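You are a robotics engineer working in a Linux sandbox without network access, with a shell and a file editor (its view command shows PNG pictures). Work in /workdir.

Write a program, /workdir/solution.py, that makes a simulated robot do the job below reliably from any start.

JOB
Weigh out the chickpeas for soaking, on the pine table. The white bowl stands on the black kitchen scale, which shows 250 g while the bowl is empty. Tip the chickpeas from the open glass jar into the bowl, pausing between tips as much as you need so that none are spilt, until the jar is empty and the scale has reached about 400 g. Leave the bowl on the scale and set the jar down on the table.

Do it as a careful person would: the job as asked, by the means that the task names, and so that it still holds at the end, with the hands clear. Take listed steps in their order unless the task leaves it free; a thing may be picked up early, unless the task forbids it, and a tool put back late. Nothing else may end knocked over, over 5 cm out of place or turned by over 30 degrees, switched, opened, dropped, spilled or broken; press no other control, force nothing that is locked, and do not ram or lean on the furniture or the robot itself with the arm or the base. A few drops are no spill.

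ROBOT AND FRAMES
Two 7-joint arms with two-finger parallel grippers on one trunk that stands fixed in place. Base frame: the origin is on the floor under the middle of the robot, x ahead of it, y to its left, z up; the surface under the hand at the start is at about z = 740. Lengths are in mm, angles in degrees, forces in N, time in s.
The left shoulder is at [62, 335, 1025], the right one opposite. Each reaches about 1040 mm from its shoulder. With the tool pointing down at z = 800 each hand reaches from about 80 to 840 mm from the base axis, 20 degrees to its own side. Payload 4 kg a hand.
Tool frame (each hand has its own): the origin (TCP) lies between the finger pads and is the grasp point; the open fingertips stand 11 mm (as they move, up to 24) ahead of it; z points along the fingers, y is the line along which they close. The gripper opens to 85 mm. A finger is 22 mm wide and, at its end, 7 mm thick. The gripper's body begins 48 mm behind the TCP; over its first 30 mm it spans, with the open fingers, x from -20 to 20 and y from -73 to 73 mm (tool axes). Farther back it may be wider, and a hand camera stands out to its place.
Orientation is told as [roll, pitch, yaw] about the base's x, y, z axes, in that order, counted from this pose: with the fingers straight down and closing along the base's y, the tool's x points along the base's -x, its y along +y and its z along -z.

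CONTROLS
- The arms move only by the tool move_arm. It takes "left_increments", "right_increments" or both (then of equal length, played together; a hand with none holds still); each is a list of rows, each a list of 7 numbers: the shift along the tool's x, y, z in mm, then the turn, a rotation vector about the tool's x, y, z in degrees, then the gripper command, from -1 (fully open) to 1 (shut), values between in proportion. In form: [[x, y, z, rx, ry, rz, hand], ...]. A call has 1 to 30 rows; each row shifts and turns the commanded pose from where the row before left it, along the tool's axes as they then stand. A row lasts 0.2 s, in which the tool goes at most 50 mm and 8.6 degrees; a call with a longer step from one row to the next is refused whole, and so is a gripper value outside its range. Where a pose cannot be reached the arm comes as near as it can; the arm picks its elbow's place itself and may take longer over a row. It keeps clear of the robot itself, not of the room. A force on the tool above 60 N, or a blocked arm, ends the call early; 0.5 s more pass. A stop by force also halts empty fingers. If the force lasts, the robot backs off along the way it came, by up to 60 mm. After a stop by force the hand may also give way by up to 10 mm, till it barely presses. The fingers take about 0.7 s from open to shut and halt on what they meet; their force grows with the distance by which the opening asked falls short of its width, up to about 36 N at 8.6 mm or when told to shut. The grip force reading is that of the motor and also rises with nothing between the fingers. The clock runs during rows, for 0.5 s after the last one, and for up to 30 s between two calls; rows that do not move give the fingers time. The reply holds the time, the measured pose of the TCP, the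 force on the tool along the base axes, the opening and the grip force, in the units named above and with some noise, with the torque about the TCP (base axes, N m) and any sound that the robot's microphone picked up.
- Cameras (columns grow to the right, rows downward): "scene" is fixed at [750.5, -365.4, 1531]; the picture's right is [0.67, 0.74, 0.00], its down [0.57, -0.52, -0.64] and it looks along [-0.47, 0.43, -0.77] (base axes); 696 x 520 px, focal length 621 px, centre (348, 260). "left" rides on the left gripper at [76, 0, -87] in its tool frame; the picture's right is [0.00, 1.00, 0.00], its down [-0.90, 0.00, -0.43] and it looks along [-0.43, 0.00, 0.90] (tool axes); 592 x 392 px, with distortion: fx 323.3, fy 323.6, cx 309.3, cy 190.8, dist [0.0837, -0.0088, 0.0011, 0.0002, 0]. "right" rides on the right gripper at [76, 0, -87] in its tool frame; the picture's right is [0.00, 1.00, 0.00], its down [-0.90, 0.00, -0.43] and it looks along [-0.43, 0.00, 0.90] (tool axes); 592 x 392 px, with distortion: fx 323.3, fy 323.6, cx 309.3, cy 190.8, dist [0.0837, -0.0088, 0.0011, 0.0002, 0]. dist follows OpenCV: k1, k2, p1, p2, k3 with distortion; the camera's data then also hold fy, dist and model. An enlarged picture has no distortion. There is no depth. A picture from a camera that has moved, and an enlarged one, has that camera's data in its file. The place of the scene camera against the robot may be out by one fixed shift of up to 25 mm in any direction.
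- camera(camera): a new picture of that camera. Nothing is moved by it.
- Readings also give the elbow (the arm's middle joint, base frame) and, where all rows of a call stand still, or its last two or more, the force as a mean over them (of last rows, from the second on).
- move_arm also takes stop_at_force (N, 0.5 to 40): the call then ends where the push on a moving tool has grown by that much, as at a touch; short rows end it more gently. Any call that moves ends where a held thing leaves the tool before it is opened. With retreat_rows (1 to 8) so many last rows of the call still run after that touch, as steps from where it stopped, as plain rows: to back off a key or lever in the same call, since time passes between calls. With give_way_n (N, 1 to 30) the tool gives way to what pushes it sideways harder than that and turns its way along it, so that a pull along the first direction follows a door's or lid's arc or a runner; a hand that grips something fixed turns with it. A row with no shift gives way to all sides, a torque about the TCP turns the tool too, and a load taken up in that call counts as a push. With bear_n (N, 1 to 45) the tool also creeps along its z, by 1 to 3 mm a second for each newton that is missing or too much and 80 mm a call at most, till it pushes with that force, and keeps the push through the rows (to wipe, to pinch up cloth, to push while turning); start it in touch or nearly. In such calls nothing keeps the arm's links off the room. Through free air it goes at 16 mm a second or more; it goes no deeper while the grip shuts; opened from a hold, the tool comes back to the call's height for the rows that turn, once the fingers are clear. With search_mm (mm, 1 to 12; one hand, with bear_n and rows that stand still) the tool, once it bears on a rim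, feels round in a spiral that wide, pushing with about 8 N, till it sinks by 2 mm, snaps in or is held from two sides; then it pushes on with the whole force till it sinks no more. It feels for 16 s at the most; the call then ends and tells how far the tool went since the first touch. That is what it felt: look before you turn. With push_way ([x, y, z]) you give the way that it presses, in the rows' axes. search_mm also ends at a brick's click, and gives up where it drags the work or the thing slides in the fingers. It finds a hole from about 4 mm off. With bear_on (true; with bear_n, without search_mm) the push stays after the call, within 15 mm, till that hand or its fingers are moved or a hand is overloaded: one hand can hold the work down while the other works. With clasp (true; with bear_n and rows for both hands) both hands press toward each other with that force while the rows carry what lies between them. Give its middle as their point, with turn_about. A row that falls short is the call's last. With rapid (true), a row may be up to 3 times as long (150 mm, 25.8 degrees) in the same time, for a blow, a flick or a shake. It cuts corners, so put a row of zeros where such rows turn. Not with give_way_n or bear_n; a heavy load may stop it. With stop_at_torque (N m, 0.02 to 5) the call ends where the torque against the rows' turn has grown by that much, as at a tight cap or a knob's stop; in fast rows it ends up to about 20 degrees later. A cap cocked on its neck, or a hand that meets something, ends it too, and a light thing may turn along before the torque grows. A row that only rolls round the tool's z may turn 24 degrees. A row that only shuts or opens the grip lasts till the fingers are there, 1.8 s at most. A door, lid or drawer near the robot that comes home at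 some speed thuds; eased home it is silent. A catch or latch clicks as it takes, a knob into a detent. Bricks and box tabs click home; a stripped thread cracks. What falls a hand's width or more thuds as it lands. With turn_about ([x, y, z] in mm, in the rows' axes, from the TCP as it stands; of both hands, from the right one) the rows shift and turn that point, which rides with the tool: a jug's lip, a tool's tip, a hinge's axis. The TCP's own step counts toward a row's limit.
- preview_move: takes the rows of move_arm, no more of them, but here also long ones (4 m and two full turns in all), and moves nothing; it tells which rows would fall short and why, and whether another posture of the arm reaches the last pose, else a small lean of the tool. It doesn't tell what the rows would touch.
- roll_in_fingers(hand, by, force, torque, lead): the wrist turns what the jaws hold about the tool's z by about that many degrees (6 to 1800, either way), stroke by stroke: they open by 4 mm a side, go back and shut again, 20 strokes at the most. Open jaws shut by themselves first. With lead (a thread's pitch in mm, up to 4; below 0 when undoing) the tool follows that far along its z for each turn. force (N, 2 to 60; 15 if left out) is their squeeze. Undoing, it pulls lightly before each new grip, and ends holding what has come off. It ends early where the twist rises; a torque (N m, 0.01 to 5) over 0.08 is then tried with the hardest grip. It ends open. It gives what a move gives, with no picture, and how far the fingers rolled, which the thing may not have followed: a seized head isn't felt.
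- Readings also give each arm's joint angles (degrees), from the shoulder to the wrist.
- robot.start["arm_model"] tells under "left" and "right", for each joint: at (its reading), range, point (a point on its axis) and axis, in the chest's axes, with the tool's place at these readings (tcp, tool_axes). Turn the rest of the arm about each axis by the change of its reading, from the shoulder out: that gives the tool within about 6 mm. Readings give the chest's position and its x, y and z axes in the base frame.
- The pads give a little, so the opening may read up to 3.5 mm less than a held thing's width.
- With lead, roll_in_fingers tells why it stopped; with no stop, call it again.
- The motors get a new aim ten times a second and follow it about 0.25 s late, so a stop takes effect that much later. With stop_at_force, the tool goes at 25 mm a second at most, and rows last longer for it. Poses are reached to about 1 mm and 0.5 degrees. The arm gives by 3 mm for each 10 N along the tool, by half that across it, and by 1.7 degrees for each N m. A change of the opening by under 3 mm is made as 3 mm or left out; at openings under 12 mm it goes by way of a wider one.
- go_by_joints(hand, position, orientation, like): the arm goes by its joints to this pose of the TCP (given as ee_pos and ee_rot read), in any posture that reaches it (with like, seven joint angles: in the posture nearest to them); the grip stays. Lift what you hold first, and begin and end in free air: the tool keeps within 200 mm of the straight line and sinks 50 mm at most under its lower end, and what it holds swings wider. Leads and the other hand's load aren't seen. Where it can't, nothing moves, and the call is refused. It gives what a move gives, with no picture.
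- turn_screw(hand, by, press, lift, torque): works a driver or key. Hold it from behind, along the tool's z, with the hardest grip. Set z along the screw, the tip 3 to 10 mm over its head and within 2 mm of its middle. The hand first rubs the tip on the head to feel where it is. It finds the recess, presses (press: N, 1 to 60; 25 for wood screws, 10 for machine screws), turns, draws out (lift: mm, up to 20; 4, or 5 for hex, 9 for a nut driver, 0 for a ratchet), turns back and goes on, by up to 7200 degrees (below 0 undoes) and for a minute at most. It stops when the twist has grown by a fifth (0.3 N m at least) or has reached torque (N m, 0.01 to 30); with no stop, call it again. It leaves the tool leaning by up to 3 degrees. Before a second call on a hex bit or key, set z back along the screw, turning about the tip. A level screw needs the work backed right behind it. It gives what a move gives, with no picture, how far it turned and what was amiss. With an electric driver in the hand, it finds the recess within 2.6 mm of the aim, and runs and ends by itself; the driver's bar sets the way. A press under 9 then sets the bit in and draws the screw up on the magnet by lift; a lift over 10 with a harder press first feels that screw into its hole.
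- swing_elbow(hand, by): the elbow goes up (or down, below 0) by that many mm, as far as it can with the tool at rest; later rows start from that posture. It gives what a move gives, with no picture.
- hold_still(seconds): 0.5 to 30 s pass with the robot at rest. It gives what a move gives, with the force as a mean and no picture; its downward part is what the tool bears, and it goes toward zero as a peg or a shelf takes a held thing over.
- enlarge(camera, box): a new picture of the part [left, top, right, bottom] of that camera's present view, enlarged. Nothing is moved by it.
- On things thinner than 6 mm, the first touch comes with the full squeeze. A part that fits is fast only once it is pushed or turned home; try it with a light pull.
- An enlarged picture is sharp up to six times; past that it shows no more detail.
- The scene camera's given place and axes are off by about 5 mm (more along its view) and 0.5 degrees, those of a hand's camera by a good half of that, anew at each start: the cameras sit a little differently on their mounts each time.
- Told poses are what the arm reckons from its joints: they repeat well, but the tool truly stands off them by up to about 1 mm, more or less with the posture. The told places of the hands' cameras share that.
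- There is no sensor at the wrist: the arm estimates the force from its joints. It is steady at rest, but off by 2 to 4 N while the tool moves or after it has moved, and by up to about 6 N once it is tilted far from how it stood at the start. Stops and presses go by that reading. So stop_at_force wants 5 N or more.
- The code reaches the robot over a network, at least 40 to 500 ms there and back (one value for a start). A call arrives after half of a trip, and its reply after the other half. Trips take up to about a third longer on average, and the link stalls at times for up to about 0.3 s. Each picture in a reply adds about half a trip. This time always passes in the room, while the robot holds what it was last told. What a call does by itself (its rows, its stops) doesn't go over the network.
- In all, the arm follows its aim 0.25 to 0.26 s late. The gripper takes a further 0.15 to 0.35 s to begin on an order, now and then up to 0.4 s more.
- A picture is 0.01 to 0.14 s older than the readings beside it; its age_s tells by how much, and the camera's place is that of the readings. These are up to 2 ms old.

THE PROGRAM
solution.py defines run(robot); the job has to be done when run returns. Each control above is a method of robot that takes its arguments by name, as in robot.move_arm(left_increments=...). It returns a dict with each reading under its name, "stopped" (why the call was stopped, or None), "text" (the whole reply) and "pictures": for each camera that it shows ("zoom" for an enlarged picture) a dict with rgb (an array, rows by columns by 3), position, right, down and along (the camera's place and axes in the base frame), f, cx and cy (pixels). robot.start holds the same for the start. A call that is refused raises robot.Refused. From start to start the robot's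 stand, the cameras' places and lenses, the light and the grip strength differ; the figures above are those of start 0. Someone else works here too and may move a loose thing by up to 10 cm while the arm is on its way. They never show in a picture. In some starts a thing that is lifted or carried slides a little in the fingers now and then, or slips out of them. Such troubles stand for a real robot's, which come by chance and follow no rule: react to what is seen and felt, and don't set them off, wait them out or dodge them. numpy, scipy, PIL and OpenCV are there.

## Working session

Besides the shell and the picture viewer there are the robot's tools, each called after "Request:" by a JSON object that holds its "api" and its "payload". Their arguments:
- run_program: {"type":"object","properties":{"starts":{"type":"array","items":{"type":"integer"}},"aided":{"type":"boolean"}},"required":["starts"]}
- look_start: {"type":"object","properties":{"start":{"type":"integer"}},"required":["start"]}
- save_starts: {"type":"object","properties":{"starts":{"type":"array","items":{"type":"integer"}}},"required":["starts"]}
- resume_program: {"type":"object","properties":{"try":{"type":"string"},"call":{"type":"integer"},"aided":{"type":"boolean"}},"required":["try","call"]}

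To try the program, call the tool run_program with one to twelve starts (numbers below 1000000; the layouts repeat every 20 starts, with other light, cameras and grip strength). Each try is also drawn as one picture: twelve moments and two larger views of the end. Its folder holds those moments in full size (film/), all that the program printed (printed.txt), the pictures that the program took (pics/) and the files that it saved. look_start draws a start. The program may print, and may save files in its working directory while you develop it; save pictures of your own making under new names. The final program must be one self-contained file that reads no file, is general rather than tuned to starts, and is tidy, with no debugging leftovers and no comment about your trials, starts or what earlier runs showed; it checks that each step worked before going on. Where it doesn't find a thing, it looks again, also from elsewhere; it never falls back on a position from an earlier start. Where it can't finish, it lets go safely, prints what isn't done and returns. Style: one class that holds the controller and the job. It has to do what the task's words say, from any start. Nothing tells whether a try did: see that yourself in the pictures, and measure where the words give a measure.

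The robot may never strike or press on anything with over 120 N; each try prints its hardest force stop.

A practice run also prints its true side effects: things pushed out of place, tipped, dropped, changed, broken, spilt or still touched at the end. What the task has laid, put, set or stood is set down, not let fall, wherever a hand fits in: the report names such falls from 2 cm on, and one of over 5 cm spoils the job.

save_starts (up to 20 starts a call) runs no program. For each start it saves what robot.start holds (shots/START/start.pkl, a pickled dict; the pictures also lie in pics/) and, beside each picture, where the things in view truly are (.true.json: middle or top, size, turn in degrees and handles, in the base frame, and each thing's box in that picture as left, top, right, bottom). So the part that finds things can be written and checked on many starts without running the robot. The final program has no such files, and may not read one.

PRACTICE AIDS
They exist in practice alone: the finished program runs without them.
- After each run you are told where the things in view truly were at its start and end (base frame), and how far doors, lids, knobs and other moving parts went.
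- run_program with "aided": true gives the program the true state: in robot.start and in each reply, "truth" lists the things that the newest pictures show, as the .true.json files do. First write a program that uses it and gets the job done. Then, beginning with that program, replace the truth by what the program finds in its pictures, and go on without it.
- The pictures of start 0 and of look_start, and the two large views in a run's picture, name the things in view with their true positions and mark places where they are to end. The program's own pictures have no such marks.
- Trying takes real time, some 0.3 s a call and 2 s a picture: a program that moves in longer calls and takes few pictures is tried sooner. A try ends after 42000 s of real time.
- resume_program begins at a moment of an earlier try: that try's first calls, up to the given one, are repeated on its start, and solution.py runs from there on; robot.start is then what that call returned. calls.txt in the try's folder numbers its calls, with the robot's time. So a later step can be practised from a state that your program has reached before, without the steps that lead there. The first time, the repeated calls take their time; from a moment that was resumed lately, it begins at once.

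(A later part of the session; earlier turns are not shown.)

```bash
cd /workdir && wc -l dev/main.py && cat dev/main.py | sed -n 1,420p
```

```text
632 dev/main.py
"""Tips the chickpeas from the glass jar into the bowl on the kitchen scale.

The left hand takes the jar from the side and pours; the right hand hovers above and watches.
The clear jar is found by the gold ring round its neck. Lengths are in mm and angles in degrees;
a pose is (position, axes) of a tool in the base frame.
"""
import cv2
import numpy as np
from numpy.linalg import norm
from scipy.spatial.transform import Rotation

UP = np.array([0.0, 0.0, 1.0])
FINGERS_DOWN = np.diag([-1.0, 1.0, -1.0])
FINGERS_AHEAD = np.array([[0.0, 0.0, 1.0], [0.0, -1.0, 0.0], [1.0, 0.0, 0.0]])
OPEN, SHUT = -1.0, 1.0

# Sizes of the things; heights count from the table.
JAR_OUTLINE = ((0, 40), (24, 40), (48, 40), (72, 40), (96, 40), (112, 33), (128, 31))  # height, radius
JAR_HEIGHT, LIP_RADIUS = JAR_OUTLINE[-1]
RING_HEIGHT, RING_RADIUS = 112.3, 31.35
RING_HALF_WIDTH, RING_HALF_HEIGHT = 2.2, 1.3
RING_SEEN = 0.36  # the least quality of a fit that counts as seeing the ring
RIM_HEIGHT, RIM_RADIUS = 65.0, 74.0
SCALE_HEIGHT, SCALE_HALF_SIZE = 18.0, (110.0, 85.0)
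DISPLAY_SIZE, DISPLAY_TO_MIDDLE = (24.0, 60.0), 86.0
TARGET_GRAMS, GRAMS_TOLERANCE = 400, 10

# The display's digits, 0 to 9, as 8 rows of 6 cells that hold from 0 to 9 parts of ink.
DIGITS = (
@DIGITS@
)

# The hand as boxes (x, y and z range in the tool frame), and the edges of the finger at +y that its
# camera sees: both ends, a point on the finger's side, and a weight; y counts from the pad's face.
HAND_BOXES = (((-14, 14), (-57, 57), (-30, 13)), ((-20, 20), (-73, 73), (-85, -25)),
              ((-53, -30), (-20, 20), (-120, -80)), ((40, 97), (-13, 13), (-118, -80)),
              ((35, 78), (-47, 47), (-172, -135)))
WRIST_RADIUS = 45.0
FINGER_EDGES = (((11, 1, 11), (11, 6.5, 11), (11, 4, 0), 5), ((9, 0, 11), (-6, 0, 11), (0, 0, 0), 10),
                ((-11, 0, 4), (-11, 0, -20), (0, 0, -8), 14), ((11, 8, 9), (11, 8, 3), (11, 0, 6), 4))

# The left arm: its shoulder from the chest, and how near its wrist may come to that.
SHOULDER, TOOL_LENGTH, LEAST_FOLD = (62.0, 335.0, 0.0), 310.0, 300.0
SIDE_POSTURE = [72, 52, -10, 100, -78, -85, 28]

# The grip; the stops on the way to it are given as (back, up).
GRIP_HEIGHT, GRIP_PITCH, GRIP_SHORT = 57.0, 8.0, 5.0
MOST_SLIDE = 20.0  # a jar that hangs lower than this in the fingers is gripped anew
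GRIP_HEADINGS = (0, 12, -12, 24, -24, 36, 48)
ABOVE, OVERLOOK, BEHIND, CLOSE = (130, 200), (120, 70), (90, 10), (40, 0)

# The pour.
POUR_HEADINGS = (100, 108, 116, 124, 132, 140, 90, 80)
UPRIGHT_HEADING = 88.0  # from this the pour swings to its own heading as the jar tilts
POUR_SPIN = 20.0  # the hand's turn round the jar's axis; it keeps the hand's camera off the bowl
LIP_PLACE = ((0, 50, 80, 100, 140), (-112, -52, -28, -14, -8))  # tilt, lip from the bowl's middle
FIRST_TIP, LAST_TIP, TIP_STEP = 100, 148, 4
SPREAD_RADIUS = 28.0
CLEARANCE = 10.0
ROUNDS = 4


class ChickpeaPourer:
    """Controller and job. A step that fails its check raises RuntimeError."""

    def __init__(self, robot):
        self.robot = robot
        self.state = robot.start
        self.grip = {"left": OPEN, "right": OPEN}
        self.camera_error = {"left": np.zeros(3), "right": np.zeros(3)}
        self.camera_trust = {"left": 0.38, "right": 0.38}
        self.table = 740.0
        self.jar = None  # middle of the ring while the jar stands
        self.home = None  # the same where the jar was first taken, with the hand's heading
        self.held = None  # middle of the ring in the tool frame while the jar is held
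        self.lean = np.zeros(3)  # the held jar's turn from how it was gripped, as a rotation vector
        self.bowl = None  # middle of the rim
        self.display = None  # middle of the display, and the heading from it toward the bowl
        self.pour_heading = None
        self.shoulder = robot.start["chest position"] + np.array(robot.start["chest axes"]).T @ SHOULDER
        self.hand_points = np.vstack(
            [self.lattice([np.linspace(a, b, int((b - a) / 12) + 2) for a, b in box]) for box in HAND_BOXES]
            + [self.circle(WRIST_RADIUS, 24) - back * UP for back in range(85, 320, 15)])
        self.jar_points = np.vstack([self.circle(r, 32) + (h - RING_HEIGHT) * UP for h, r in JAR_OUTLINE])

    # ---- Geometry ----

    @staticmethod
    def turn(axis, angle):
        return Rotation.from_rotvec(np.radians(angle) * np.asarray(axis, float)).as_matrix()

    @staticmethod
    def circle(radius, count=64):
        angles = np.linspace(0, 2 * np.pi, count, endpoint=False)
        return radius * np.stack([np.cos(angles), np.sin(angles), np.zeros(count)], -1)

    @staticmethod
    def lattice(ticks):
        return np.stack(np.meshgrid(*ticks, indexing="ij"), -1).reshape(-1, len(ticks))

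    def side_axes(self, heading):
        """Tool axes for a grip from the side, with the camera on top."""
        return self.turn(UP, heading) @ self.turn((0, 1, 0), GRIP_PITCH) @ FINGERS_AHEAD

    def jar_axes(self, tool_axes, lean=np.zeros(3)):
        """Axes of a held jar: ahead, left and toward its mouth."""
        return tool_axes @ self.side_axes(0).T @ self.turn(lean, 1)

    def grip_pose(self, ring, heading, back=0.0, up=0.0):
        offset = np.array([-GRIP_SHORT - back, 0.0, GRIP_HEIGHT - RING_HEIGHT + up])
        return ring + self.turn(UP, heading) @ offset, self.side_axes(heading)

    def lift_needed(self, pose):
        """How far a pose of the left hand has to rise to keep clear of table, scale and bowl."""
        position, axes = pose
        points = position + self.hand_points @ axes.T
        if self.held is not None:
            jar = position + axes @ self.held + self.jar_points @ self.jar_axes(axes, self.lean).T
            points = np.vstack([points, jar])
        off_bowl = norm((points - self.bowl)[:, :2], axis=1) - RIM_RADIUS
        if self.display is None:
            off_scale = off_bowl - SCALE_HALF_SIZE[1]
        else:
            middle, heading = self.display
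            local = (points - middle) @ self.turn(UP, heading) - [DISPLAY_TO_MIDDLE, 0, 0]
            off_scale = (np.abs(local[:, :2]) - SCALE_HALF_SIZE).max(1)
        floor = np.zeros(len(points))
        for height, off in ((RIM_HEIGHT, off_bowl), (SCALE_HEIGHT, off_scale)):
            floor = np.maximum(floor, height - 4 * np.maximum(off - CLEARANCE / 2, 0))
        return (self.table + floor + CLEARANCE - points[:, 2]).max()

    def lowest(self, pose):
        return pose[0] + self.lift_needed(pose) * UP, pose[1]

    def pour_pose(self, tilt, shift=np.zeros(3)):
        """The lowest pose that holds the jar at this tilt, with its lip shifted from its usual place."""
        heading = np.interp(tilt, (0, FIRST_TIP), (UPRIGHT_HEADING, self.pour_heading))
        toward, across, _ = self.turn(UP, heading).T
        tipped = self.turn(across, tilt)
        axes = tipped @ self.side_axes(heading - 90 + POUR_SPIN)
        lip = self.bowl + np.interp(tilt, *LIP_PLACE) * toward + shift
        ring = lip - tipped @ (LIP_RADIUS * toward + (JAR_HEIGHT - RING_HEIGHT) * UP)
        return self.lowest((ring - axes @ self.held, axes))

    # ---- Motion ----

    def pose(self, hand="left"):
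        turned = Rotation.from_euler("xyz", self.state[hand + "_ee_rot"], degrees=True).as_matrix()
        return np.array(self.state[hand + "_ee_pos"], float), turned @ FINGERS_DOWN

    @staticmethod
    def difference(start, end):
        """Shift and turn from one pose to another, in the axes of the first."""
        turn = Rotation.from_matrix(start[1].T @ end[1]).as_rotvec()
        return start[1].T @ (end[0] - start[0]), np.degrees(turn)

    def between(self, start, end, step, turn_step):
        """Evenly spaced poses after start, up to end."""
        shift, turn = self.difference(start, end)
        count = int(max(norm(shift) / step, norm(turn) / turn_step)) + 1
        return [(start[0] + part * (end[0] - start[0]), start[1] @ self.turn(turn, part))
                for part in np.arange(1, count + 1) / count]

    def rows(self, hand, path):
        steps = zip([self.pose(hand)] + path, path)
        return [np.concatenate([*self.difference(*step), [self.grip[hand]]]).tolist() for step in steps]

    def reachable(self, path):
        return "fall short" not in self.robot.preview_move(left_increments=self.rows("left", path))["text"]

    def move(self, poses, hand="left", step=25.0, turn_step=5.0, rest=2, touch=None):
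        """Moves through poses and rests. With touch (N), tells whether a touch ended the move."""
        path = []
        for start, end in zip([self.pose(hand)] + poses, poses):
            path += self.between(start, end, step, turn_step)
        path += [poses[-1]] * rest
        options = {"stop_at_force": touch} if touch else {}
        for first in range(0, len(path), 30):
            part = path[first:first + 30]
            self.state = self.robot.move_arm(**{hand + "_increments": self.rows(hand, part)}, **options)
            if self.state["stopped"] and touch:
                return True
            if self.state["stopped"]:
                raise RuntimeError(f"the {hand} arm was stopped ({self.state['stopped']})")
            shift, turn = self.difference(self.pose(hand), part[-1])
            if norm(shift) > 10 or norm(turn) > 5:
                raise RuntimeError(f"the {hand} arm fell short of its aim")
        return False

    def set_grip(self, command):
        self.grip["left"] = command
        self.move([self.pose()], rest=5)

    def tilt(self):
        return np.degrees(np.arccos(np.clip(self.jar_axes(self.pose()[1])[2, 2], -1, 1)))

    def carry(self, end):
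        """Takes the jar to a pose, close over whatever lies on the way."""
        self.move([self.lowest(pose) for pose in self.between(self.pose(), end, 12, 3)], step=14)

    def tip_to(self, tilt):
        """Tilts the jar on, or back, along the way that keeps its lip low over the bowl."""
        tilts = np.linspace(self.tilt(), tilt, int(abs(tilt - self.tilt()) / 3) + 2)[1:]
        self.move([self.pour_pose(angle) for angle in tilts], step=15)

    def draw_back(self, distance):
        position, axes = self.pose()
        way = axes[:, 2] * [1, 1, 0]
        self.move([(position - distance * way / norm(way), axes)], step=12)

    def rise(self):
        position, axes = self.pose()
        self.move([(np.array([*position[:2], self.table + GRIP_HEIGHT + ABOVE[1]]), axes)])

    # ---- Pictures ----

    def view(self, camera, picture=None):
        """A picture (a new one if none is given), with the known error of its camera's place taken out."""
        view = dict(picture or self.robot.camera(camera=camera)["pictures"][camera])
        view["position"] = np.array(view["position"], float)
        if camera in self.camera_error:
            view["position"] += self.pose(camera)[1] @ self.camera_error[camera]
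        return view

    @staticmethod
    def project(view, points):
        offset = points - view["position"]
        depth = np.maximum(offset @ view["along"], 1.0)
        x, y = offset @ view["right"] / depth, offset @ view["down"] / depth
        if "dist" in view:
            k1, k2, p1, p2, _ = view["dist"]
            r2 = np.minimum(x * x + y * y, 3.0)
            gain = 1 + k1 * r2 + k2 * r2 * r2
            x, y = (x * gain + 2 * p1 * x * y + p2 * (r2 + 2 * x * x),
                    y * gain + p1 * (r2 + 2 * y * y) + 2 * p2 * x * y)
        return np.stack([x * view["f"] + view["cx"], y * view.get("fy", view["f"]) + view["cy"]], -1) - 0.5

    @staticmethod
    def sample(image, pixels):
        return cv2.remap(image, pixels.astype(np.float32), None, cv2.INTER_LINEAR, borderMode=cv2.BORDER_REPLICATE)

    def flatten(self, view, middle, heading, size, cell):
        """A level rectangle of the room as if seen from straight above, and the place of each pixel."""
        ticks = [np.arange((side - cell) / 2, -side / 2, -cell) for side in size]
        points = middle + self.lattice(ticks) @ self.turn(UP, heading).T[:2]
        points = points.reshape(len(ticks[0]), -1, 3)
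        return self.sample(view["rgb"], self.project(view, points)), points

    def curves(self, view, points):
        """Pixels of closed curves, their unit normals in the picture, and pixels per mm there."""
        pixels = self.project(view, points)
        tangent = np.roll(pixels, -1, -2) - np.roll(pixels, 1, -2)
        normal = tangent[..., ::-1] * [-1, 1] / (norm(tangent, axis=-1, keepdims=True) + 1e-9)
        depth = np.maximum((points - view["position"]) @ view["along"], 1.0)
        return pixels, normal, view["f"] / depth[..., None]

    @staticmethod
    def smooth(rgb):
        return cv2.GaussianBlur(rgb.astype(np.float32), (0, 0), 0.8)

    def features(self, rgb):
        """Two measures of gold (against pine, and against grey too), and edge directions as doubled angles."""
        rgb = self.smooth(rgb)
        red, green, blue = np.moveaxis(rgb, 2, 0)
        yellow = (green - 0.62 * red - 0.38 * blue) / (red + green + 30)
        warm = 0.5 * (green - blue) / (red + green + 30) - 0.085
        layers = np.dstack([np.sqrt(rgb + 4), 40 * yellow])
        du, dv = cv2.Sobel(layers, -1, 1, 0) / 8, cv2.Sobel(layers, -1, 0, 1) / 8
        uu, vv, uv = (du * du).sum(2), (dv * dv).sum(2), (du * dv).sum(2)
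        edges = np.dstack([uu - vv, 2 * uv]) / (uu + vv + 0.25)[..., None]
        return np.dstack([yellow, np.minimum(yellow, warm)]), edges

    def best_shift(self, score, span, step, rounds=4):
        """The shift within span that scores highest, found on ever finer grids, and its score."""
        best, span, step = np.zeros(3), np.array(span, float), np.ones(3) * step
        for _ in range(rounds):
            shifts = best + self.lattice([d * np.arange(-round(s / d), round(s / d) + 1) for s, d in zip(span, step)])
            values = score(shifts)
            best, span, step = shifts[values.argmax()], np.minimum(span, step), step / 2
        return best, float(values.max())

    # ---- Finding things ----

    def calibrate(self, hand, picture):
        """Learns how far a hand's camera sits off its told place, from where it sees the open fingers."""
        position, axes = self.pose(hand)
        half_gap = np.array([0, self.state[hand + "_finger_gap"] / 2, 0])
        points, normals = [], []
        for mirror in ([1, 1, 1], [1, -1, 1]):
            for *corners, weight in FINGER_EDGES:
                corners = position + (corners + half_gap) * mirror @ axes.T
                a, b, inside = self.project(picture, corners)
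                normal = (b - a)[::-1] * [-1, 1]
                points += list(np.linspace(corners[0], corners[1], weight))
                normals += [normal * np.sign(normal @ (a - inside)) / norm(normal)] * weight
        points, normals = np.array(points), np.array(normals)
        light = np.sqrt(self.smooth(picture["rgb"])[..., 0])

        def contrast(errors, reach):
            pixels = self.project(picture, points - (errors @ axes.T)[:, None])
            rise = self.sample(light, pixels + reach * normals) - self.sample(light, pixels - reach * normals)
            return np.tanh(rise / 6).mean(-1)

        rough, _ = self.best_shift(lambda errors: contrast(errors, 2.5), (9, 9, 9), 1, rounds=1)
        fine, score = self.best_shift(lambda errors: contrast(rough + errors, 1.2), (2, 2, 2), 0.5, rounds=3)
        if score > self.camera_trust[hand]:
            self.camera_error[hand], self.camera_trust[hand] = rough + fine, score

    def round_things(self, view, height, radius, count=4):
        """The likeliest middles of a level circle at this height over the table."""
        cell = 1.5
        image, points = self.flatten(view, np.array([575, 0, self.table + height]), 0, (700, 1100), cell)
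        edges = self.features(image)[1]
        reach = int(radius / cell) + 4
        v, u = np.mgrid[-reach:reach + 1, -reach:reach + 1] * cell
        r2 = u * u + v * v + 1e-6
        band = np.exp(-(np.sqrt(r2) - radius) ** 2 / 4) / r2
        votes = cv2.filter2D(edges[..., 0], -1, band * (u * u - v * v)) + cv2.filter2D(edges[..., 1], -1, band * 2 * u * v)
        middles = []
        for _ in range(count):
            middles.append(points[np.unravel_index(votes.argmax(), votes.shape)])
            votes[norm(points - middles[-1], axis=-1) < 12] = -np.inf
        return middles

    def fit_ring(self, view, middle, axes, span, step):
        """Where near middle the jar's ring fits the picture best, and how well; span is along axes."""
        gold, edges = self.features(view["rgb"])
        ring = self.circle(RING_RADIUS)
        rays = (middle - view["position"]) @ axes + ring
        slope = np.arctan2(rays[:, 2], (rays * ring).sum(1) / RING_RADIUS)
        half_width = np.hypot(RING_HALF_WIDTH * np.sin(slope), RING_HALF_HEIGHT * np.cos(slope))[:, None]

        def score(shifts):
            pixels, normal, scale = self.curves(view, middle + (shifts[:, None] + ring) @ axes.T)
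            doubled = np.stack([normal[..., 0] ** 2 - normal[..., 1] ** 2, 2 * normal.prod(-1)], -1)
            width, total = half_width * scale, 0
            for out in (normal, -normal):
                on_ring = self.sample(gold, pixels + np.maximum(width - 1.8, 0) * out)
                beside = self.sample(gold, pixels + (width + 1.8) * out)
                aligned = (self.sample(edges, pixels + width * out) * doubled).sum(-1, keepdims=True)
                total += np.tanh((on_ring - beside) / 0.03) + aligned
            return total.mean(1).max(-1) / 4

        shift, quality = self.best_shift(score, span, step)
        return middle + axes @ shift, quality

    def see_jar(self, view):
        """The ring of the standing jar anywhere in a picture, or None."""
        fits = [self.fit_ring(view, middle, np.eye(3), (3, 3, 0), 1)
                for middle in self.round_things(view, RING_HEIGHT, RING_RADIUS)]
        ring, quality = max(fits, key=lambda fit: fit[1])
        return ring if quality > RING_SEEN + 0.04 else None

    def see_bowl(self, view):
        """The middle of the bowl's rim anywhere in a picture, or None; white has more blue than pine or black."""
        blue = self.smooth(view["rgb"])[..., 2].copy()

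        def fit(middle):
            def score(shifts):
                pixels, normal, _ = self.curves(view, middle + shifts[:, None] + self.circle(RIM_RADIUS))
                step = self.sample(blue, pixels - 1.5 * normal) - self.sample(blue, pixels + 1.5 * normal)
                return np.tanh(step / 40).mean(-1)
            shift, quality = self.best_shift(score, (6, 6, 0), 1.5, rounds=3)
            return middle + shift, quality

        rim, quality = max(map(fit, self.round_things(view, RIM_HEIGHT, RIM_RADIUS)), key=lambda found: found[1])
        return rim if quality > 0.5 else None

    def see_display(self, view, near, size, cell):
        """The display, a light rectangle within black, as (middle, heading toward the bowl), or None."""
        height = self.table + SCALE_HEIGHT
        image, points = self.flatten(view, np.array([*near[:2], height]), 0, (size, size), cell)
        found, least = None, 9.0
        for level in range(35, 150, 8):
            light = (image[..., 1] > level).astype(np.uint8)
            for contour in cv2.findContours(light, cv2.RETR_LIST, cv2.CHAIN_APPROX_SIMPLE)[-2]:
                box = cv2.minAreaRect(points[contour[:, 0, 1], contour[:, 0, 0], :2].astype(np.float32))
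                filled = cv2.contourArea(contour) * cell ** 2 / np.prod(DISPLAY_SIZE)
                misfit = np.abs(np.sort(box[1]) + cell - DISPLAY_SIZE).sum() + 20 * abs(1 - filled)
                if misfit < least:
                    middle = np.array([*box[0], height])
                    short_side = min(np.diff(cv2.boxPoints(box)[:3], axis=0), key=norm)
                    ahead = short_side * np.sign(short_side @ (self.bowl - middle)[:2])
                    found, least = (middle, np.degrees(np.arctan2(ahead[1], ahead[0]))), misfit
        return found

    def search(self, see, name):
        """Looks for a thing with each camera in turn, then again from other places."""
        post = self.pose("right")
        for shift in ((0, 0, 0), (-50, -80, 40), (80, -40, 40), (0, 0, 0)):
            if norm(post[0] + shift - self.pose("right")[0]) > 10:
                self.move([(post[0] + shift, post[1])], "right")
            for camera in ("right", "left", "scene"):
                found = see(self.view(camera))
                if found is not None:
                    return found
        raise RuntimeError(f"the {name} was not found")

    def digit_cells(self, view, middle, heading):
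        """The ink in the display's three digit places, each as 8 by 6 cells."""
        cells = []
        for left in (21.0, 9.9, -1.2):
            place = middle + self.turn(UP, heading) @ [2.2, left, 0]
            grey = self.flatten(view, place, heading, (16.0, 12.0), 0.25)[0][..., 1].astype(np.float32)
            dark, light = np.percentile(grey, (5, 80))
            ink = np.clip((light - grey) / max(light - dark, 1), 0, 1)
            cells.append(cv2.resize(ink, (6, 8), interpolation=cv2.INTER_AREA).ravel())
        return cells

    def read_scale(self):
        """The grams that the scale shows, or None if they can't be read."""
        view = self.view("right")
        self.display = self.see_display(view, self.bowl, 360, 1.0) or self.display
        if self.display is None:
            return None
        corners = self.project(view, self.display[0] + self.circle(48))
        limit = view["rgb"].shape[1::-1]
        box = np.clip([corners.min(0), corners.max(0)], 0, limit).astype(int).ravel().tolist()
        zoom = self.view("right", self.robot.enlarge(camera="right", box=box)["pictures"]["zoom"])
        display = self.see_display(zoom, self.display[0], 80, 0.4)
```

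```bash
cd /workdir && sed -n 420,640p dev/main.py; cat dev/dbg.py; cat dev/build.py; cat dev/stereo.py; cat dev/heap.py
```

```text
        display = self.see_display(zoom, self.display[0], 80, 0.4)
        if display is None:
            return None
        shapes = [[int(ink) for ink in digit.replace(" ", "")] for digit in DIGITS]
        likeness = np.corrcoef(self.digit_cells(zoom, *display), shapes)[:3, 3:]
        return int(likeness.argmax(1) @ [100, 10, 1]) if likeness.max(1).min() > 0.85 else None

    def jar_looks_empty(self, view):
        """Seen from the side, chickpeas make the jar's floor darker than the table before it."""
        image, points = self.flatten(view, self.jar - (RING_HEIGHT - 6) * UP, 0, (150, 150), 1.0)
        red, off = image[..., 0], norm((points - self.jar)[..., :2], axis=-1)
        return np.mean(red[off < 30] < 0.7 * np.median(red[(off > 45) & (off < 75)])) < 0.03

    def check_hold(self):
        """Makes sure that the jar is still between the fingers, and notes how far it has slid."""
        if not 72 < self.state["left_finger_gap"] < 83:
            self.held = None
            raise RuntimeError("the jar is not between the fingers")
        view, (position, axes) = self.view("left"), self.pose()

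        def fit(ring, lean, span):
            return *self.fit_ring(view, ring, self.jar_axes(axes, lean), span, (2, 1, 1)), lean

        ring, quality, lean = fit(position + axes @ self.held, self.lean, (8, 3, 30))
        for change in ((3, 0, 0), (0, 3, 0)) * 2:
            fits = [fit(ring, lean + sign * np.array(change), (4, 1, 2)) for sign in (1, -1)]
            ring, quality, lean = max([(ring, quality, lean), *fits], key=lambda found: found[1])
        if quality > RING_SEEN:
            self.held, self.lean = axes.T @ (ring - position), lean

    # ---- The job ----

    def get_ready(self):
        """Finds the things, posts the right hand above them and brings the left one behind the jar."""
        for hand in ("left", "right"):
            self.calibrate(hand, self.robot.start["pictures"][hand])
        self.bowl = self.search(self.see_bowl, "bowl")
        post = np.array([self.bowl[0] - 70, self.bowl[1] - 290, self.table + 410])
        self.move([(post, self.turn((1, 0, 0), 12) @ FINGERS_DOWN)], "right", step=40)
        self.calibrate("right", self.robot.camera(camera="right")["pictures"]["right"])
        self.bowl = self.search(self.see_bowl, "bowl")
        self.jar = self.search(self.see_jar, "jar")
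        print(f"At first the scale shows {self.read_scale()} g.")
        position, axes = self.grip_pose(self.jar, 0, *ABOVE)
        angles = Rotation.from_matrix(axes @ FINGERS_DOWN.T).as_euler("xyz", degrees=True)
        self.state = self.robot.go_by_joints(hand="left", position=position.tolist(), orientation=angles.tolist(),
                                             like=SIDE_POSTURE)
        if norm(self.pose()[0] - position) > 20:
            raise RuntimeError("the left hand did not get behind the jar")

    def choose_grip(self):
        for heading in GRIP_HEADINGS:
            path = [self.grip_pose(self.jar, heading, *stop) for stop in (ABOVE, OVERLOOK, BEHIND, CLOSE, (0, 0))]
            if max(map(self.lift_needed, path)) <= 0 and self.reachable(path):
                return heading
        raise RuntimeError("the hand has no free way to the jar")

    def sight_jar(self, view, heading, span, step):
        """Refines the standing jar's place from the left hand's picture; tells whether it is still there."""
        ring, quality = self.fit_ring(view, self.jar, self.turn(UP, heading), span, step)
        if quality > RING_SEEN:
            self.jar = ring
        return quality > RING_SEEN

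    def approach(self):
        """Brings the open fingers round the jar, looking at each stop. Gives the heading, or None if it had to stop."""
        self.jar = seen_at = self.search(self.see_jar, "jar")
        heading = self.choose_grip()

        def moved():
            ring = self.see_jar(self.view("right"))
            return ring is not None and norm((ring - seen_at)[:2]) > 10

        self.move([self.grip_pose(self.jar, heading, *stop) for stop in (ABOVE, OVERLOOK)])
        picture = self.robot.camera(camera="left")["pictures"]["left"]
        self.calibrate("left", picture)
        if not self.sight_jar(self.view("left", picture), heading, (20, 14, 14), (2, 2, 1)) or moved():
            return None
        self.table = self.jar[2] - RING_HEIGHT
        self.move([self.grip_pose(self.jar, heading, *BEHIND)])
        if moved():
            return None
        self.move([self.grip_pose(self.jar, heading, *CLOSE)], step=15)
        if not self.sight_jar(self.view("left"), heading, (4, 4, 3), 1):
            return None
        touched = self.move([self.grip_pose(self.jar, heading)], step=5, touch=12)
        if touched or not self.sight_jar(self.view("left"), heading, (4, 4, 3), 1):
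            self.draw_back(CLOSE[0])
            return None
        return heading

    def pick_up(self):
        for _ in range(6):
            heading = self.approach()
            if heading is not None:
                break
            self.draw_back(10)
            self.rise()
        else:
            raise RuntimeError("the fingers could not be brought round the jar")
        self.home = self.home or (self.jar, heading)
        self.set_grip(SHUT)
        position, axes = self.pose()
        self.held, self.lean = axes.T @ (self.jar - position), np.zeros(3)
        self.check_hold()
        self.move([self.lowest(self.pose())], step=5)
        self.check_hold()

    def plan_pour(self, last_tip):
        """Picks a heading for the pour at which the arm reaches all of it without folding tight."""
        self.display = self.see_display(self.view("right"), self.bowl, 360, 1.0)
        for self.pour_heading in POUR_HEADINGS:
            path = [self.pour_pose(tilt) for tilt in np.linspace(0, last_tip, 12)]
            path += [self.pour_pose(last_tip, shift) for shift in self.circle(SPREAD_RADIUS, 8)]
            fold = min(norm(position - TOOL_LENGTH * axes[:, 2] - self.shoulder) for position, axes in path)
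            if fold > LEAST_FOLD - (last_tip - LAST_TIP) and self.reachable(path):
                return
        raise RuntimeError("the bowl is out of the arm's reach")

    def pour(self, last_tip):
        """Empties the jar in small tips, each spread round the bowl's middle and followed by a pause."""
        self.bowl = self.search(self.see_bowl, "bowl")
        self.plan_pour(last_tip)
        self.carry(self.pour_pose(0))
        for tilt in (40, 75, FIRST_TIP):
            self.check_hold()
            if self.held[0] < RING_HEIGHT - GRIP_HEIGHT - MOST_SLIDE:
                raise RuntimeError("the jar has slid too far in the fingers")
            bowl = self.see_bowl(self.view("right"))
            if bowl is not None and norm(bowl - self.bowl) > 8:
                self.bowl = bowl
                self.plan_pour(last_tip)
                self.carry(self.pour_pose(self.tilt()))
            self.tip_to(tilt)
        circuit = self.circle(SPREAD_RADIUS, 16)
        for start in range(FIRST_TIP, last_tip, TIP_STEP):
            self.check_hold()
            tilts = np.linspace(start, start + TIP_STEP, len(circuit))
            self.move([self.pour_pose(tilt, shift) for tilt, shift in zip(tilts, circuit)], step=15, rest=4)

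    def put_back(self):
        """Rights the jar and lowers it onto the place where it was taken."""
        for tilt in (FIRST_TIP, 50, 0):
            if self.tilt() > tilt + 4:
                self.check_hold()
                self.tip_to(tilt)
        self.check_hold()
        self.carry(self.grip_pose(*self.home))
        self.check_hold()
        position, axes = self.pose()
        ring = position + axes @ self.held
        self.jar = np.array([*ring[:2], self.table + RING_HEIGHT])
        self.move([(position + self.jar - ring - 8 * UP, axes)], step=2, rest=0, touch=6)
        if self.lift_needed(self.pose()) < CLEARANCE - 3:
            raise RuntimeError("the jar has not reached the table")
        self.held = None

    def let_go(self):
        """Sets the jar down if it is held, opens the hand and draws it back."""
        for _ in range(3):
            if self.held is not None:
                self.attempt(self.put_back)
        if self.held is not None:
            raise RuntimeError("the jar could not be set down and is still held")
        if self.grip["left"] == SHUT:
            self.set_grip(OPEN)
            self.draw_back(BEHIND[0])

    def attempt(self, step, *arguments):
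        try:
            step(*arguments)
        except (RuntimeError, self.robot.Refused) as trouble:
            print(f"Broken off: {trouble}.")
            return False
        return True

    def weigh_out(self):
        """Pours until the jar is empty, steeper each round, and checks the outcome."""
        self.get_ready()
        grams, last_tip = None, LAST_TIP
        for _ in range(ROUNDS):
            poured = self.attempt(self.pick_up) and self.attempt(self.pour, last_tip)
            self.let_go()
            looks_empty = self.jar_looks_empty(self.view("left"))
            before, grams = grams, self.read_scale()
            self.draw_back(30)
            self.rise()
            print(f"The scale shows {grams} g; the jar looks {'empty' if looks_empty else 'not empty'}.")
            if poured and (looks_empty if grams is None else grams == before):
                break
            if looks_empty and grams is not None and grams >= TARGET_GRAMS - 1:
                break
            if poured:
                last_tip = LAST_TIP + 2 * TIP_STEP
        else:
            raise RuntimeError("the jar is not yet empty")
        if grams is None:
            raise RuntimeError("the jar is empty, but the scale could not be read")
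        if abs(grams - TARGET_GRAMS) > GRAMS_TOLERANCE:
            raise RuntimeError(f"the jar is empty, but the scale shows {grams} g")
        self.search(self.see_jar, "standing jar")

    def run(self):
        try:
            self.weigh_out()
            print("Done: the chickpeas are weighed out and the empty jar stands on the table.")
        except (RuntimeError, self.robot.Refused) as trouble:
            print(f"Not done: {trouble}.")
            self.attempt(self.let_go)


def run(robot):
    ChickpeaPourer(robot).run()

# ---------------- dev only
import time as _t, pickle as _p
np.set_printoptions(precision=1,suppress=True,linewidth=200)
class _Proxy:
    def __init__(s,r): s.r=r; s.start=r.start; s.Refused=r.Refused; s.T={}; s.f=open('dbg.txt','w'); s.see(r.start); s.n=0
    def see(s,q):
        for t in q.get('truth',[]) or []: s.T[t['name']]=t
    def log(s,*a): print(*a,file=s.f,flush=True)
    def __getattr__(s,n):
        def call(**k):
            q=getattr(s.r,n)(**k); s.see(q); s.n+=1
            if n=='preview_move': s.log(s.n,'  preview',q['text'][:150])
            elif 'left_ee_pos' in q and n!='camera':
                j=s.T.get('chickpea jar',{})
                s.log(s.n,' ',n,q['time_s'],q['stopped'],q['left_ee_pos'],[round(x) for x in q['left_joint angles']],'F',q['left_wrist_force'],'gap',q['left_finger_gap'],'jar',j.get('centre'),j.get('tilt'),[l for l in q['text'].split('\n') if not l.startswith(('left','right','chest','time','truth'))] )
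            return q
        return call
def _wrap(name):
    f=getattr(ChickpeaPourer,name)
    def g(self,*a,**k):
        t0=_t.process_time(); out=f(self,*a,**k)
        o=out
        if name=='fit_ring':
            if a[3] in ((3,3,0),(4,1,2)): return out
            o=(out[0],round(out[1],2),a[3])
        if name=='check_hold': o=(self.held,self.lean,round(self.tilt()))
        if name=='plan_pour': o=self.pour_heading
        if name=='calibrate': o=(self.camera_error,self.camera_trust)
        self.robot.log(self.robot.n,name,o,'cpu %.1f'%(_t.process_time()-t0)); return out
    setattr(ChickpeaPourer,name,g)
for _n in 'calibrate fit_ring see_jar see_bowl see_display read_scale check_hold choose_grip approach plan_pour jar_looks_empty'.split(): _wrap(_n)
def run(robot):
    ChickpeaPourer(_Proxy(robot)).run()
import sys,os,json
src=open('/workdir/dev/main.py').read()
if '@DIGITS@' in src:
    D=json.load(open('/workdir/dev/digits.json')) if os.path.exists('/workdir/dev/digits.json') else [' '.join(['0%d0000'%i]*8) for i in range(10)]
    src=src.replace('@DIGITS@','\n'.join(f'    "{d}",' for d in D))
for f in sys.argv[1:]: src+='\n'+open(f).read()
open('/workdir/solution.py','w').write(src)
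def run(robot):
    c=ChickpeaPourer(_Proxy(robot)); c.run()
    if c.held is not None or c.bowl is None: return
    A=c.turn((0,1,0),30)@FINGERS_AHEAD; out=[]
    for dy in (-70,10):
        c.move([(np.array([c.bowl[0]-90,c.bowl[1]+dy,975.]),A)],step=35,turn_step=7,rest=3)
        v=c.view('left'); u=c.project(v,c.bowl+c.circle(85)); box=np.clip([u.min(0),u.max(0)],0,[592,392]).astype(int).ravel().tolist()
        out.append(c.view('left',robot.enlarge(camera='left',box=box)['pictures']['zoom']))
    _p.dump((out,c.bowl),open('stereo.pkl','wb'))
import sys,numpy as np,cv2
sys.path.insert(0,'/workdir/dev')
from geo import *
def heights(p,q,B,step=1.0):
    """plane-sweep height map of the bowl's contents from two pictures"""
    n=int(150/step);g=np.mgrid[-75:75:n*1j,-75:75:n*1j];zs=np.arange(755,830,1.);cost=[]
    for z in zs:
        X=np.c_[B[0]+g[0].ravel(),B[1]+g[1].ravel(),np.full(n*n,z)];ims=[]
        for c in (p,q):
            uv=proj(c,X).astype(np.float32).reshape(n,n,2)
            i=cv2.remap(c['rgb'][...,1].astype(np.float32),uv[...,0],uv[...,1],cv2.INTER_LINEAR);i=cv2.GaussianBlur(i,(0,0),0.8)
            ims.append(i-cv2.GaussianBlur(i,(0,0),5))
        G=lambda a:cv2.GaussianBlur(a,(0,0),4.5/step)
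        cost.append(G(ims[0]*ims[1])/np.sqrt(G(ims[0]**2)*G(ims[1]**2)+1e3))
    cost=np.array(cost);H=zs[cost.argmax(0)];ok=(cost.max(0)>0.7)&(np.hypot(*g)<58)
    return H,ok
if __name__=='__main__':
    H,ok=heights(load('runs/006_start10/pics/069_right.png'),load('runs/006_start10/pics/071_right.png'),[548,150])
    print(np.percentile(H[ok],[50,90,97,99]),ok.sum())
    print(np.where(ok,H-805,-99)[25:130:8,25:130:8].astype(int))
```

```bash
cd /workdir && ls runs | tail -20; ls runs/014_start17; cat runs/014_start17/dbg.txt | head -120
```

```text
005_start9
006_start10
007_start10
008_start10
009_start10
010_start10
011_start10
012_start10
012_start12
012_start2
013_start1
013_start3
014_start10
014_start13
014_start14
014_start15
014_start16
014_start17
014_start18
014_start19
calls.txt
dbg.txt
film
film.png
pics
printed.txt
solution.py
stereo.pkl
0 calibrate ({'left': array([-0.4,  1. , -1. ]), 'right': array([0., 0., 0.])}, {'left': 0.4739104211330414, 'right': 0.38}) cpu 0.1
0 calibrate ({'left': array([-0.4,  1. , -1. ]), 'right': array([-2. ,  3.6,  4.8])}, {'left': 0.4739104211330414, 'right': 0.42155909538269043}) cpu 0.1
1 see_bowl [551.1 100.8 805. ] cpu 0.2
2   move_arm 2.0 None [365.8, 87.3, 1172.7] [28, 11, -14, 71, 3, 98, 139] F [0.4, -0.1, -0.1] gap 85.1 jar None None []
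3 calibrate ({'left': array([-0.4,  1. , -1. ]), 'right': array([-2. ,  3.6,  4.8])}, {'left': 0.4739104211330414, 'right': 0.42155909538269043}) cpu 0.1
4 see_bowl [550.4 100.8 805. ] cpu 0.2
5 see_jar [ 532.  -107.5  852.3] cpu 0.3
6 see_display (array([445.8, 103.7, 758. ]), np.float64(-1.1691416265882084)) cpu 0.0
7 see_display (array([446.2, 103.9, 758. ]), np.float64(0.0)) cpu 0.0
7 read_scale 250 cpu 0.1
8   go_by_joints 13.2 None [397.1, -107.2, 997.4] [78, 46, -12, 108, -86, -89, 27] F [-1.3, 1.0, 1.6] gap 85.1 jar None None []
9 see_jar [ 532.1 -107.6  852.3] cpu 0.4
10   preview every row is in reach
10 choose_grip 0 cpu 0.0
11   move_arm 16.1 None [407.2, -107.6, 866.7] [78, 64, -10, 105, -82, -89, 13] F [0.3, 0.1, 1.0] gap 85.1 jar None None []
12 calibrate ({'left': array([-0.4,  1. , -1. ]), 'right': array([-2. ,  3.6,  4.8])}, {'left': 0.4739104211330414, 'right': 0.42155909538269043}) cpu 0.1
12 fit_ring (array([ 530.4, -110.4,  852.7]), 0.64, (20, 14, 14)) cpu 0.3
13 see_jar [ 532.1 -107.5  852.3] cpu 0.3
14   move_arm 18.4 None [436.0, -110.1, 807.3] [76, 72, -7, 100, -79, -87, 10] F [-0.7, 0.9, 1.0] gap 85.1 jar None None []
15 see_jar [ 532.  -107.6  852.7] cpu 0.3
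16   move_arm 20.5 None [484.8, -110.5, 797.1] [72, 73, -5, 97, -74, -84, 11] F [-1.8, -0.3, 0.6] gap 85.1 jar None None []
17 fit_ring (array([ 532.5, -110.4,  851.9]), 0.44, (4, 4, 3)) cpu 0.1
18   move_arm 23.4 None [528.2, -110.4, 796.8] [68, 73, -3, 95, -70, -80, 12] F [-0.3, -1.0, 1.5] gap 85.1 jar None None []
19 fit_ring (array([ 529.5, -111.2,  852.8]), 0.51, (4, 4, 3)) cpu 0.0
19 approach 0 cpu 1.4
20   move_arm 25.8 None [528.0, -110.6, 796.9] [68, 73, -3, 95, -70, -80, 12] F [0.0, -0.5, 1.9] gap 79.2 jar None None []
21 fit_ring (array([ 530. , -111.1,  852.5]), 0.5, (8, 3, 30)) cpu 0.1
21 check_hold (array([55.4,  0.7, -5.8]), array([0., 0., 0.]), 0) cpu 0.3
22   move_arm 27.7 None [527.5, -109.9, 807.1] [68, 72, -3, 96, -71, -80, 13] F [-0.4, -1.1, -1.5] gap 79.2 jar None None []
23 fit_ring (array([ 529. , -111. ,  862.6]), 0.51, (8, 3, 30)) cpu 0.1
23 check_hold (array([55.2,  1.2, -6.2]), array([0., 0., 0.]), 0) cpu 0.3
24 see_bowl [550.4 100.8 805.4] cpu 0.2
25 see_display (array([445.9, 103.2, 758.4]), np.float64(0.0)) cpu 0.0
26   preview every row is in reach
26 plan_pour 116 cpu 0.1
27   move_arm 30.7 None [542.9, -42.1, 807.3] [65, 73, -4, 88, -86, -84, 19] F [-0.2, -0.7, -2.1] gap 79.2 jar None None []
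28 fit_ring (array([545.2, -42.4, 863.1]), 0.5, (8, 3, 30)) cpu 0.2
28 check_hold (array([55.5,  0.8, -5.8]), array([0., 0., 0.]), 0) cpu 0.4
29 see_bowl [550.8 100.8 805.4] cpu 0.2
30   move_arm 35.3 None [570.5, -31.3, 835.1] [58, 64, -9, 90, -87, -77, -12] F [0.2, -0.1, -2.5] gap 79.2 jar None None []
31 fit_ring (array([566.7,   3.8, 878.2]), 0.43, (8, 3, 30)) cpu 0.2
31 check_hold (array([55.3,  1.3, -6. ]), array([0., 0., 0.]), 40) cpu 0.5
32 see_bowl [550.  100.4 805.4] cpu 0.2
33   move_arm 39.5 None [583.2, -2.7, 855.2] [53, 58, -10, 99, -82, -72, -50] F [-0.5, -0.3, -2.8] gap 79.2 jar None None []
34 fit_ring (array([567.2,  48.6, 869.9]), 0.44, (8, 3, 30)) cpu 0.2
34 check_hold (array([55.3,  0.7, -6.3]), array([0., 0., 0.]), 75) cpu 0.5
35 see_bowl None cpu 0.2
36   move_arm 43.2 None [583.8, 28.8, 874.9] [51, 55, -9, 107, -76, -74, -83] F [0.4, -0.8, -2.3] gap 79.2 jar None None []
37 fit_ring (array([561. ,  79. , 865.3]), 0.45, (8, 3, 30)) cpu 0.2
37 check_hold (array([55.6,  0.8, -6.3]), array([0., 0., 0.]), 100) cpu 0.4
38   move_arm 48.9 None [607.2, 21.5, 863.7] [49, 58, -9, 104, -72, -73, -86] F [0.6, 0.5, -1.9] gap 79.2 jar None None []
39 fit_ring (array([585.2,  71. , 850.3]), 0.49, (8, 3, 30)) cpu 0.1
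39 check_hold (array([55.5,  0.7, -6. ]), array([0., 0., 0.]), 104) cpu 0.4
40   move_arm 54.1 None [606.1, 25.7, 867.2] [49, 58, -9, 106, -69, -74, -93] F [0.2, -0.6, -1.4] gap 79.2 jar None None []
41 fit_ring (array([584.5,  74.2, 850. ]), 0.5, (8, 3, 30)) cpu 0.2
41 check_hold (array([55.4,  0.7, -6.3]), array([0., 0., 0.]), 108) cpu 0.5
42   move_arm 59.5 None [603.8, 28.8, 870.3] [48, 57, -9, 108, -67, -76, -98] F [0.6, -0.1, -2.7] gap 79.2 jar None None []
43 fit_ring (array([582.4,  76.2, 849.5]), 0.52, (8, 3, 30)) cpu 0.2
43 check_hold (array([55.7,  0.7, -6.6]), array([0., 0., 0.]), 112) cpu 0.6
44   move_arm 64.7 None [602.1, 33.4, 874.3] [48, 58, -9, 110, -66, -77, -104] F [0.2, -0.1, -2.1] gap 79.2 jar None None []
45 fit_ring (array([581. ,  79.5, 850.4]), 0.57, (8, 3, 30)) cpu 0.2
45 check_hold (array([55.6,  1.1, -6.8]), array([0., 0., 0.]), 116) cpu 0.6
46   move_arm 69.9 None [601.0, 37.1, 877.9] [48, 58, -9, 111, -64, -79, -109] F [0.5, -0.4, -0.8] gap 79.2 jar None None []
47 fit_ring (array([581. ,  81.3, 849.8]), 0.58, (8, 3, 30)) cpu 0.1
47 check_hold (array([55.7,  0.5, -6.6]), array([0., 0., 0.]), 120) cpu 0.4
48   move_arm 75.0 None [598.0, 42.9, 880.9] [47, 58, -10, 113, -62, -81, -115] F [0.4, -0.3, -1.4] gap 79.2 jar None None []
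49 fit_ring (array([578.9,  85.3, 850.2]), 0.57, (8, 3, 30)) cpu 0.2
49 check_hold (array([55.4,  0.7, -6.5]), array([0., 0., 0.]), 124) cpu 0.5
50   move_arm 80.1 None [595.4, 46.5, 883.7] [47, 58, -9, 115, -60, -83, -121] F [0.9, -0.3, -0.3] gap 79.2 jar None None []
51 fit_ring (array([577. ,  86.9, 849.3]), 0.56, (8, 3, 30)) cpu 0.2
51 check_hold (array([55.7,  0.8, -6.8]), array([0., 0., 0.]), 128) cpu 0.6
52   move_arm 85.3 None [593.7, 51.3, 885.8] [46, 59, -10, 116, -59, -85, -126] F [-0.1, -1.4, -0.5] gap 79.2 jar None None []
53 fit_ring (array([576.6,  89.6, 848.6]), 0.5, (8, 3, 30)) cpu 0.1
53 check_hold (array([55.7,  0.8, -6.6]), array([0., 0., 0.]), 132) cpu 0.5
54   move_arm 90.4 None [591.2, 56.9, 888.1] [46, 59, -10, 118, -57, -87, -131] F [0.2, 0.5, 0.1] gap 79.2 jar None None []
55 fit_ring (array([575.6,  92.7, 848.1]), 0.53, (8, 3, 30)) cpu 0.2
55 check_hold (array([55.6,  0.7, -6.3]), array([0., 0., 0.]), 136) cpu 0.6
56   move_arm 95.7 None [587.9, 61.9, 890.7] [45, 60, -11, 119, -57, -90, -136] F [1.0, -0.7, -1.5] gap 79.2 jar None None []
57 fit_ring (array([573.6,  94.5, 847.7]), 0.51, (8, 3, 30)) cpu 0.2
57 check_hold (array([55.5,  0.3, -6. ]), array([0., 0., 0.]), 140) cpu 0.6
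58   move_arm 100.9 None [585.6, 67.2, 896.7] [45, 61, -10, 120, -55, -93, -142] F [-0.2, 0.8, 0.0] gap 79.2 jar None None []
59 fit_ring (array([573.3,  97.9, 851.7]), 0.5, (8, 3, 30)) cpu 0.2
59 check_hold (array([55.5,  1.1, -5.8]), array([0., 0., 0.]), 144) cpu 0.5
60   move_arm 106.0 None [583.0, 71.0, 900.1] [45, 61, -11, 121, -55, -95, -146] F [0.2, -0.2, -0.6] gap 79.2 jar None None []
61 fit_ring (array([571.5,  98.2, 853.2]), 0.5, (8, 3, 30)) cpu 0.2
61 check_hold (array([55.1,  0.8, -6.2]), array([0., 0., 0.]), 148) cpu 0.5
62   move_arm 111.2 None [583.6, 29.1, 875.8] [50, 55, -11, 107, -75, -75, -82] F [1.0, -0.3, -1.7] gap 79.2 jar None None []
63 fit_ring (array([560.8,  79.4, 866.1]), 0.49, (8, 3, 30)) cpu 0.2
63 check_hold (array([55.7,  0.6, -6.3]), array([0., 0., 0.]), 100) cpu 0.5
64   move_arm 116.1 None [574.7, -22.6, 847.2] [55, 61, -10, 93, -86, -75, -21] F [1.3, -0.6, -1.4] gap 79.2 jar None None []
65 fit_ring (array([567.6,  19.3, 883.3]), 0.41, (8, 3, 30)) cpu 0.1
65 check_hold (array([55.4,  1. , -6.3]), array([0., 0., 0.]), 50) cpu 0.5
66   move_arm 121.0 None [544.2, -41.7, 807.0] [65, 73, -4, 88, -86, -84, 19] F [1.8, -0.5, -0.3] gap 79.2 jar None None []
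67 fit_ring (array([546.1, -41.8, 862.9]), 0.49, (8, 3, 30)) cpu 0.2
67 check_hold (array([55.6,  0.6, -5.8]), array([0., 0., 0.]), 0) cpu 0.6
68   move_arm 124.0 None [523.4, -111.6, 806.4] [68, 72, -3, 96, -70, -81, 13] F [-0.3, 0.7, -0.3] gap 79.2 jar None None []
69 fit_ring (array([ 524.8, -112.6,  862.3]), 0.51, (8, 3, 30)) cpu 0.2
69 check_hold (array([55.6,  0.8, -6.3]), array([0., 0., 0.]), 0) cpu 0.5
70   move_arm 126.9 stopped in row 8 (left hand): the force on the tool changed by as much as was asked; the commanded pose now lies on the row's line, as far along as the tool got [523.9, -111.2, 797.1] [68, 73, -3, 95, -70, -81, 12] F [-0.3, 0.1, 2.0] gap 79.2 jar None None ["stopped in row 8 (left hand): the force on the tool changed by as much as was asked; the commanded pose now lies on the row's line, as far along as the tool got"]
71   move_arm 129.0 None [523.9, -111.2, 797.1] [68, 73, -3, 95, -70, -81, 12] F [-0.3, -0.1, 2.0] gap 85.1 jar None None []
72   move_arm 131.6 None [434.5, -110.9, 797.4] [76, 73, -7, 99, -78, -87, 9] F [0.5, -0.7, 1.5] gap 85.1 jar None None []
73 jar_looks_empty False cpu 0.0
74 see_display (array([445.9, 103.2, 758.4]), np.float64(0.0)) cpu 0.1
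75 see_display (array([446.1, 103.4, 758.4]), np.float64(0.0)) cpu 0.0
75 read_scale 398 cpu 0.1
76   move_arm 133.5 None [404.6, -111.2, 797.2] [79, 73, -9, 100, -81, -89, 8] F [1.3, -0.1, 2.3] gap 85.1 jar None None []
77   move_arm 136.2 None [403.9, -111.2, 997.3] [77, 46, -12, 108, -86, -88, 28] F [1.0, -0.5, 0.3] gap 85.1 jar None None []
78 see_jar [ 528.1 -108.   852.7] cpu 0.4
79   preview every row is in reach
79 choose_grip 0 cpu 0.0
80   move_arm 139.1 None [403.1, -108.2, 867.4] [78, 64, -10, 105, -83, -89, 13] F [0.3, -0.6, 1.1] gap 85.1 jar None None []
81 calibrate ({'left': array([-0.4,  1. , -1. ]), 'right': array([-2. ,  3.6,  4.8])}, {'left': 0.4739104211330414, 'right': 0.42155909538269043}) cpu 0.1
81 fit_ring (array([ 525.9, -111.2,  852.9]), 0.65, (20, 14, 14)) cpu 0.3
82 see_jar [ 528.1 -108.1  852.7] cpu 0.3
83   move_arm 141.4 None [431.4, -110.7, 807.7] [76, 72, -8, 100, -79, -88, 10] F [0.4, 0.0, 1.4] gap 85.1 jar None None []
84 see_jar [ 528.  -108.2  852.9] cpu 0.4
85   move_arm 143.7 None [480.1, -111.2, 797.5] [72, 73, -5, 97, -74, -84, 11] F [-0.4, -0.4, 0.9] gap 85.1 jar None None []
86 fit_ring (array([ 528. , -110.8,  852. ]), 0.44, (4, 4, 3)) cpu 0.1
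87   move_arm 146.6 None [522.9, -111.5, 797.0] [68, 73, -3, 95, -70, -80, 12] F [0.3, 0.9, 1.2] gap 85.1 jar None None []
88 fit_ring (array([ 525.8, -111.8,  852.7]), 0.51, (4, 4, 3)) cpu 0.1
```

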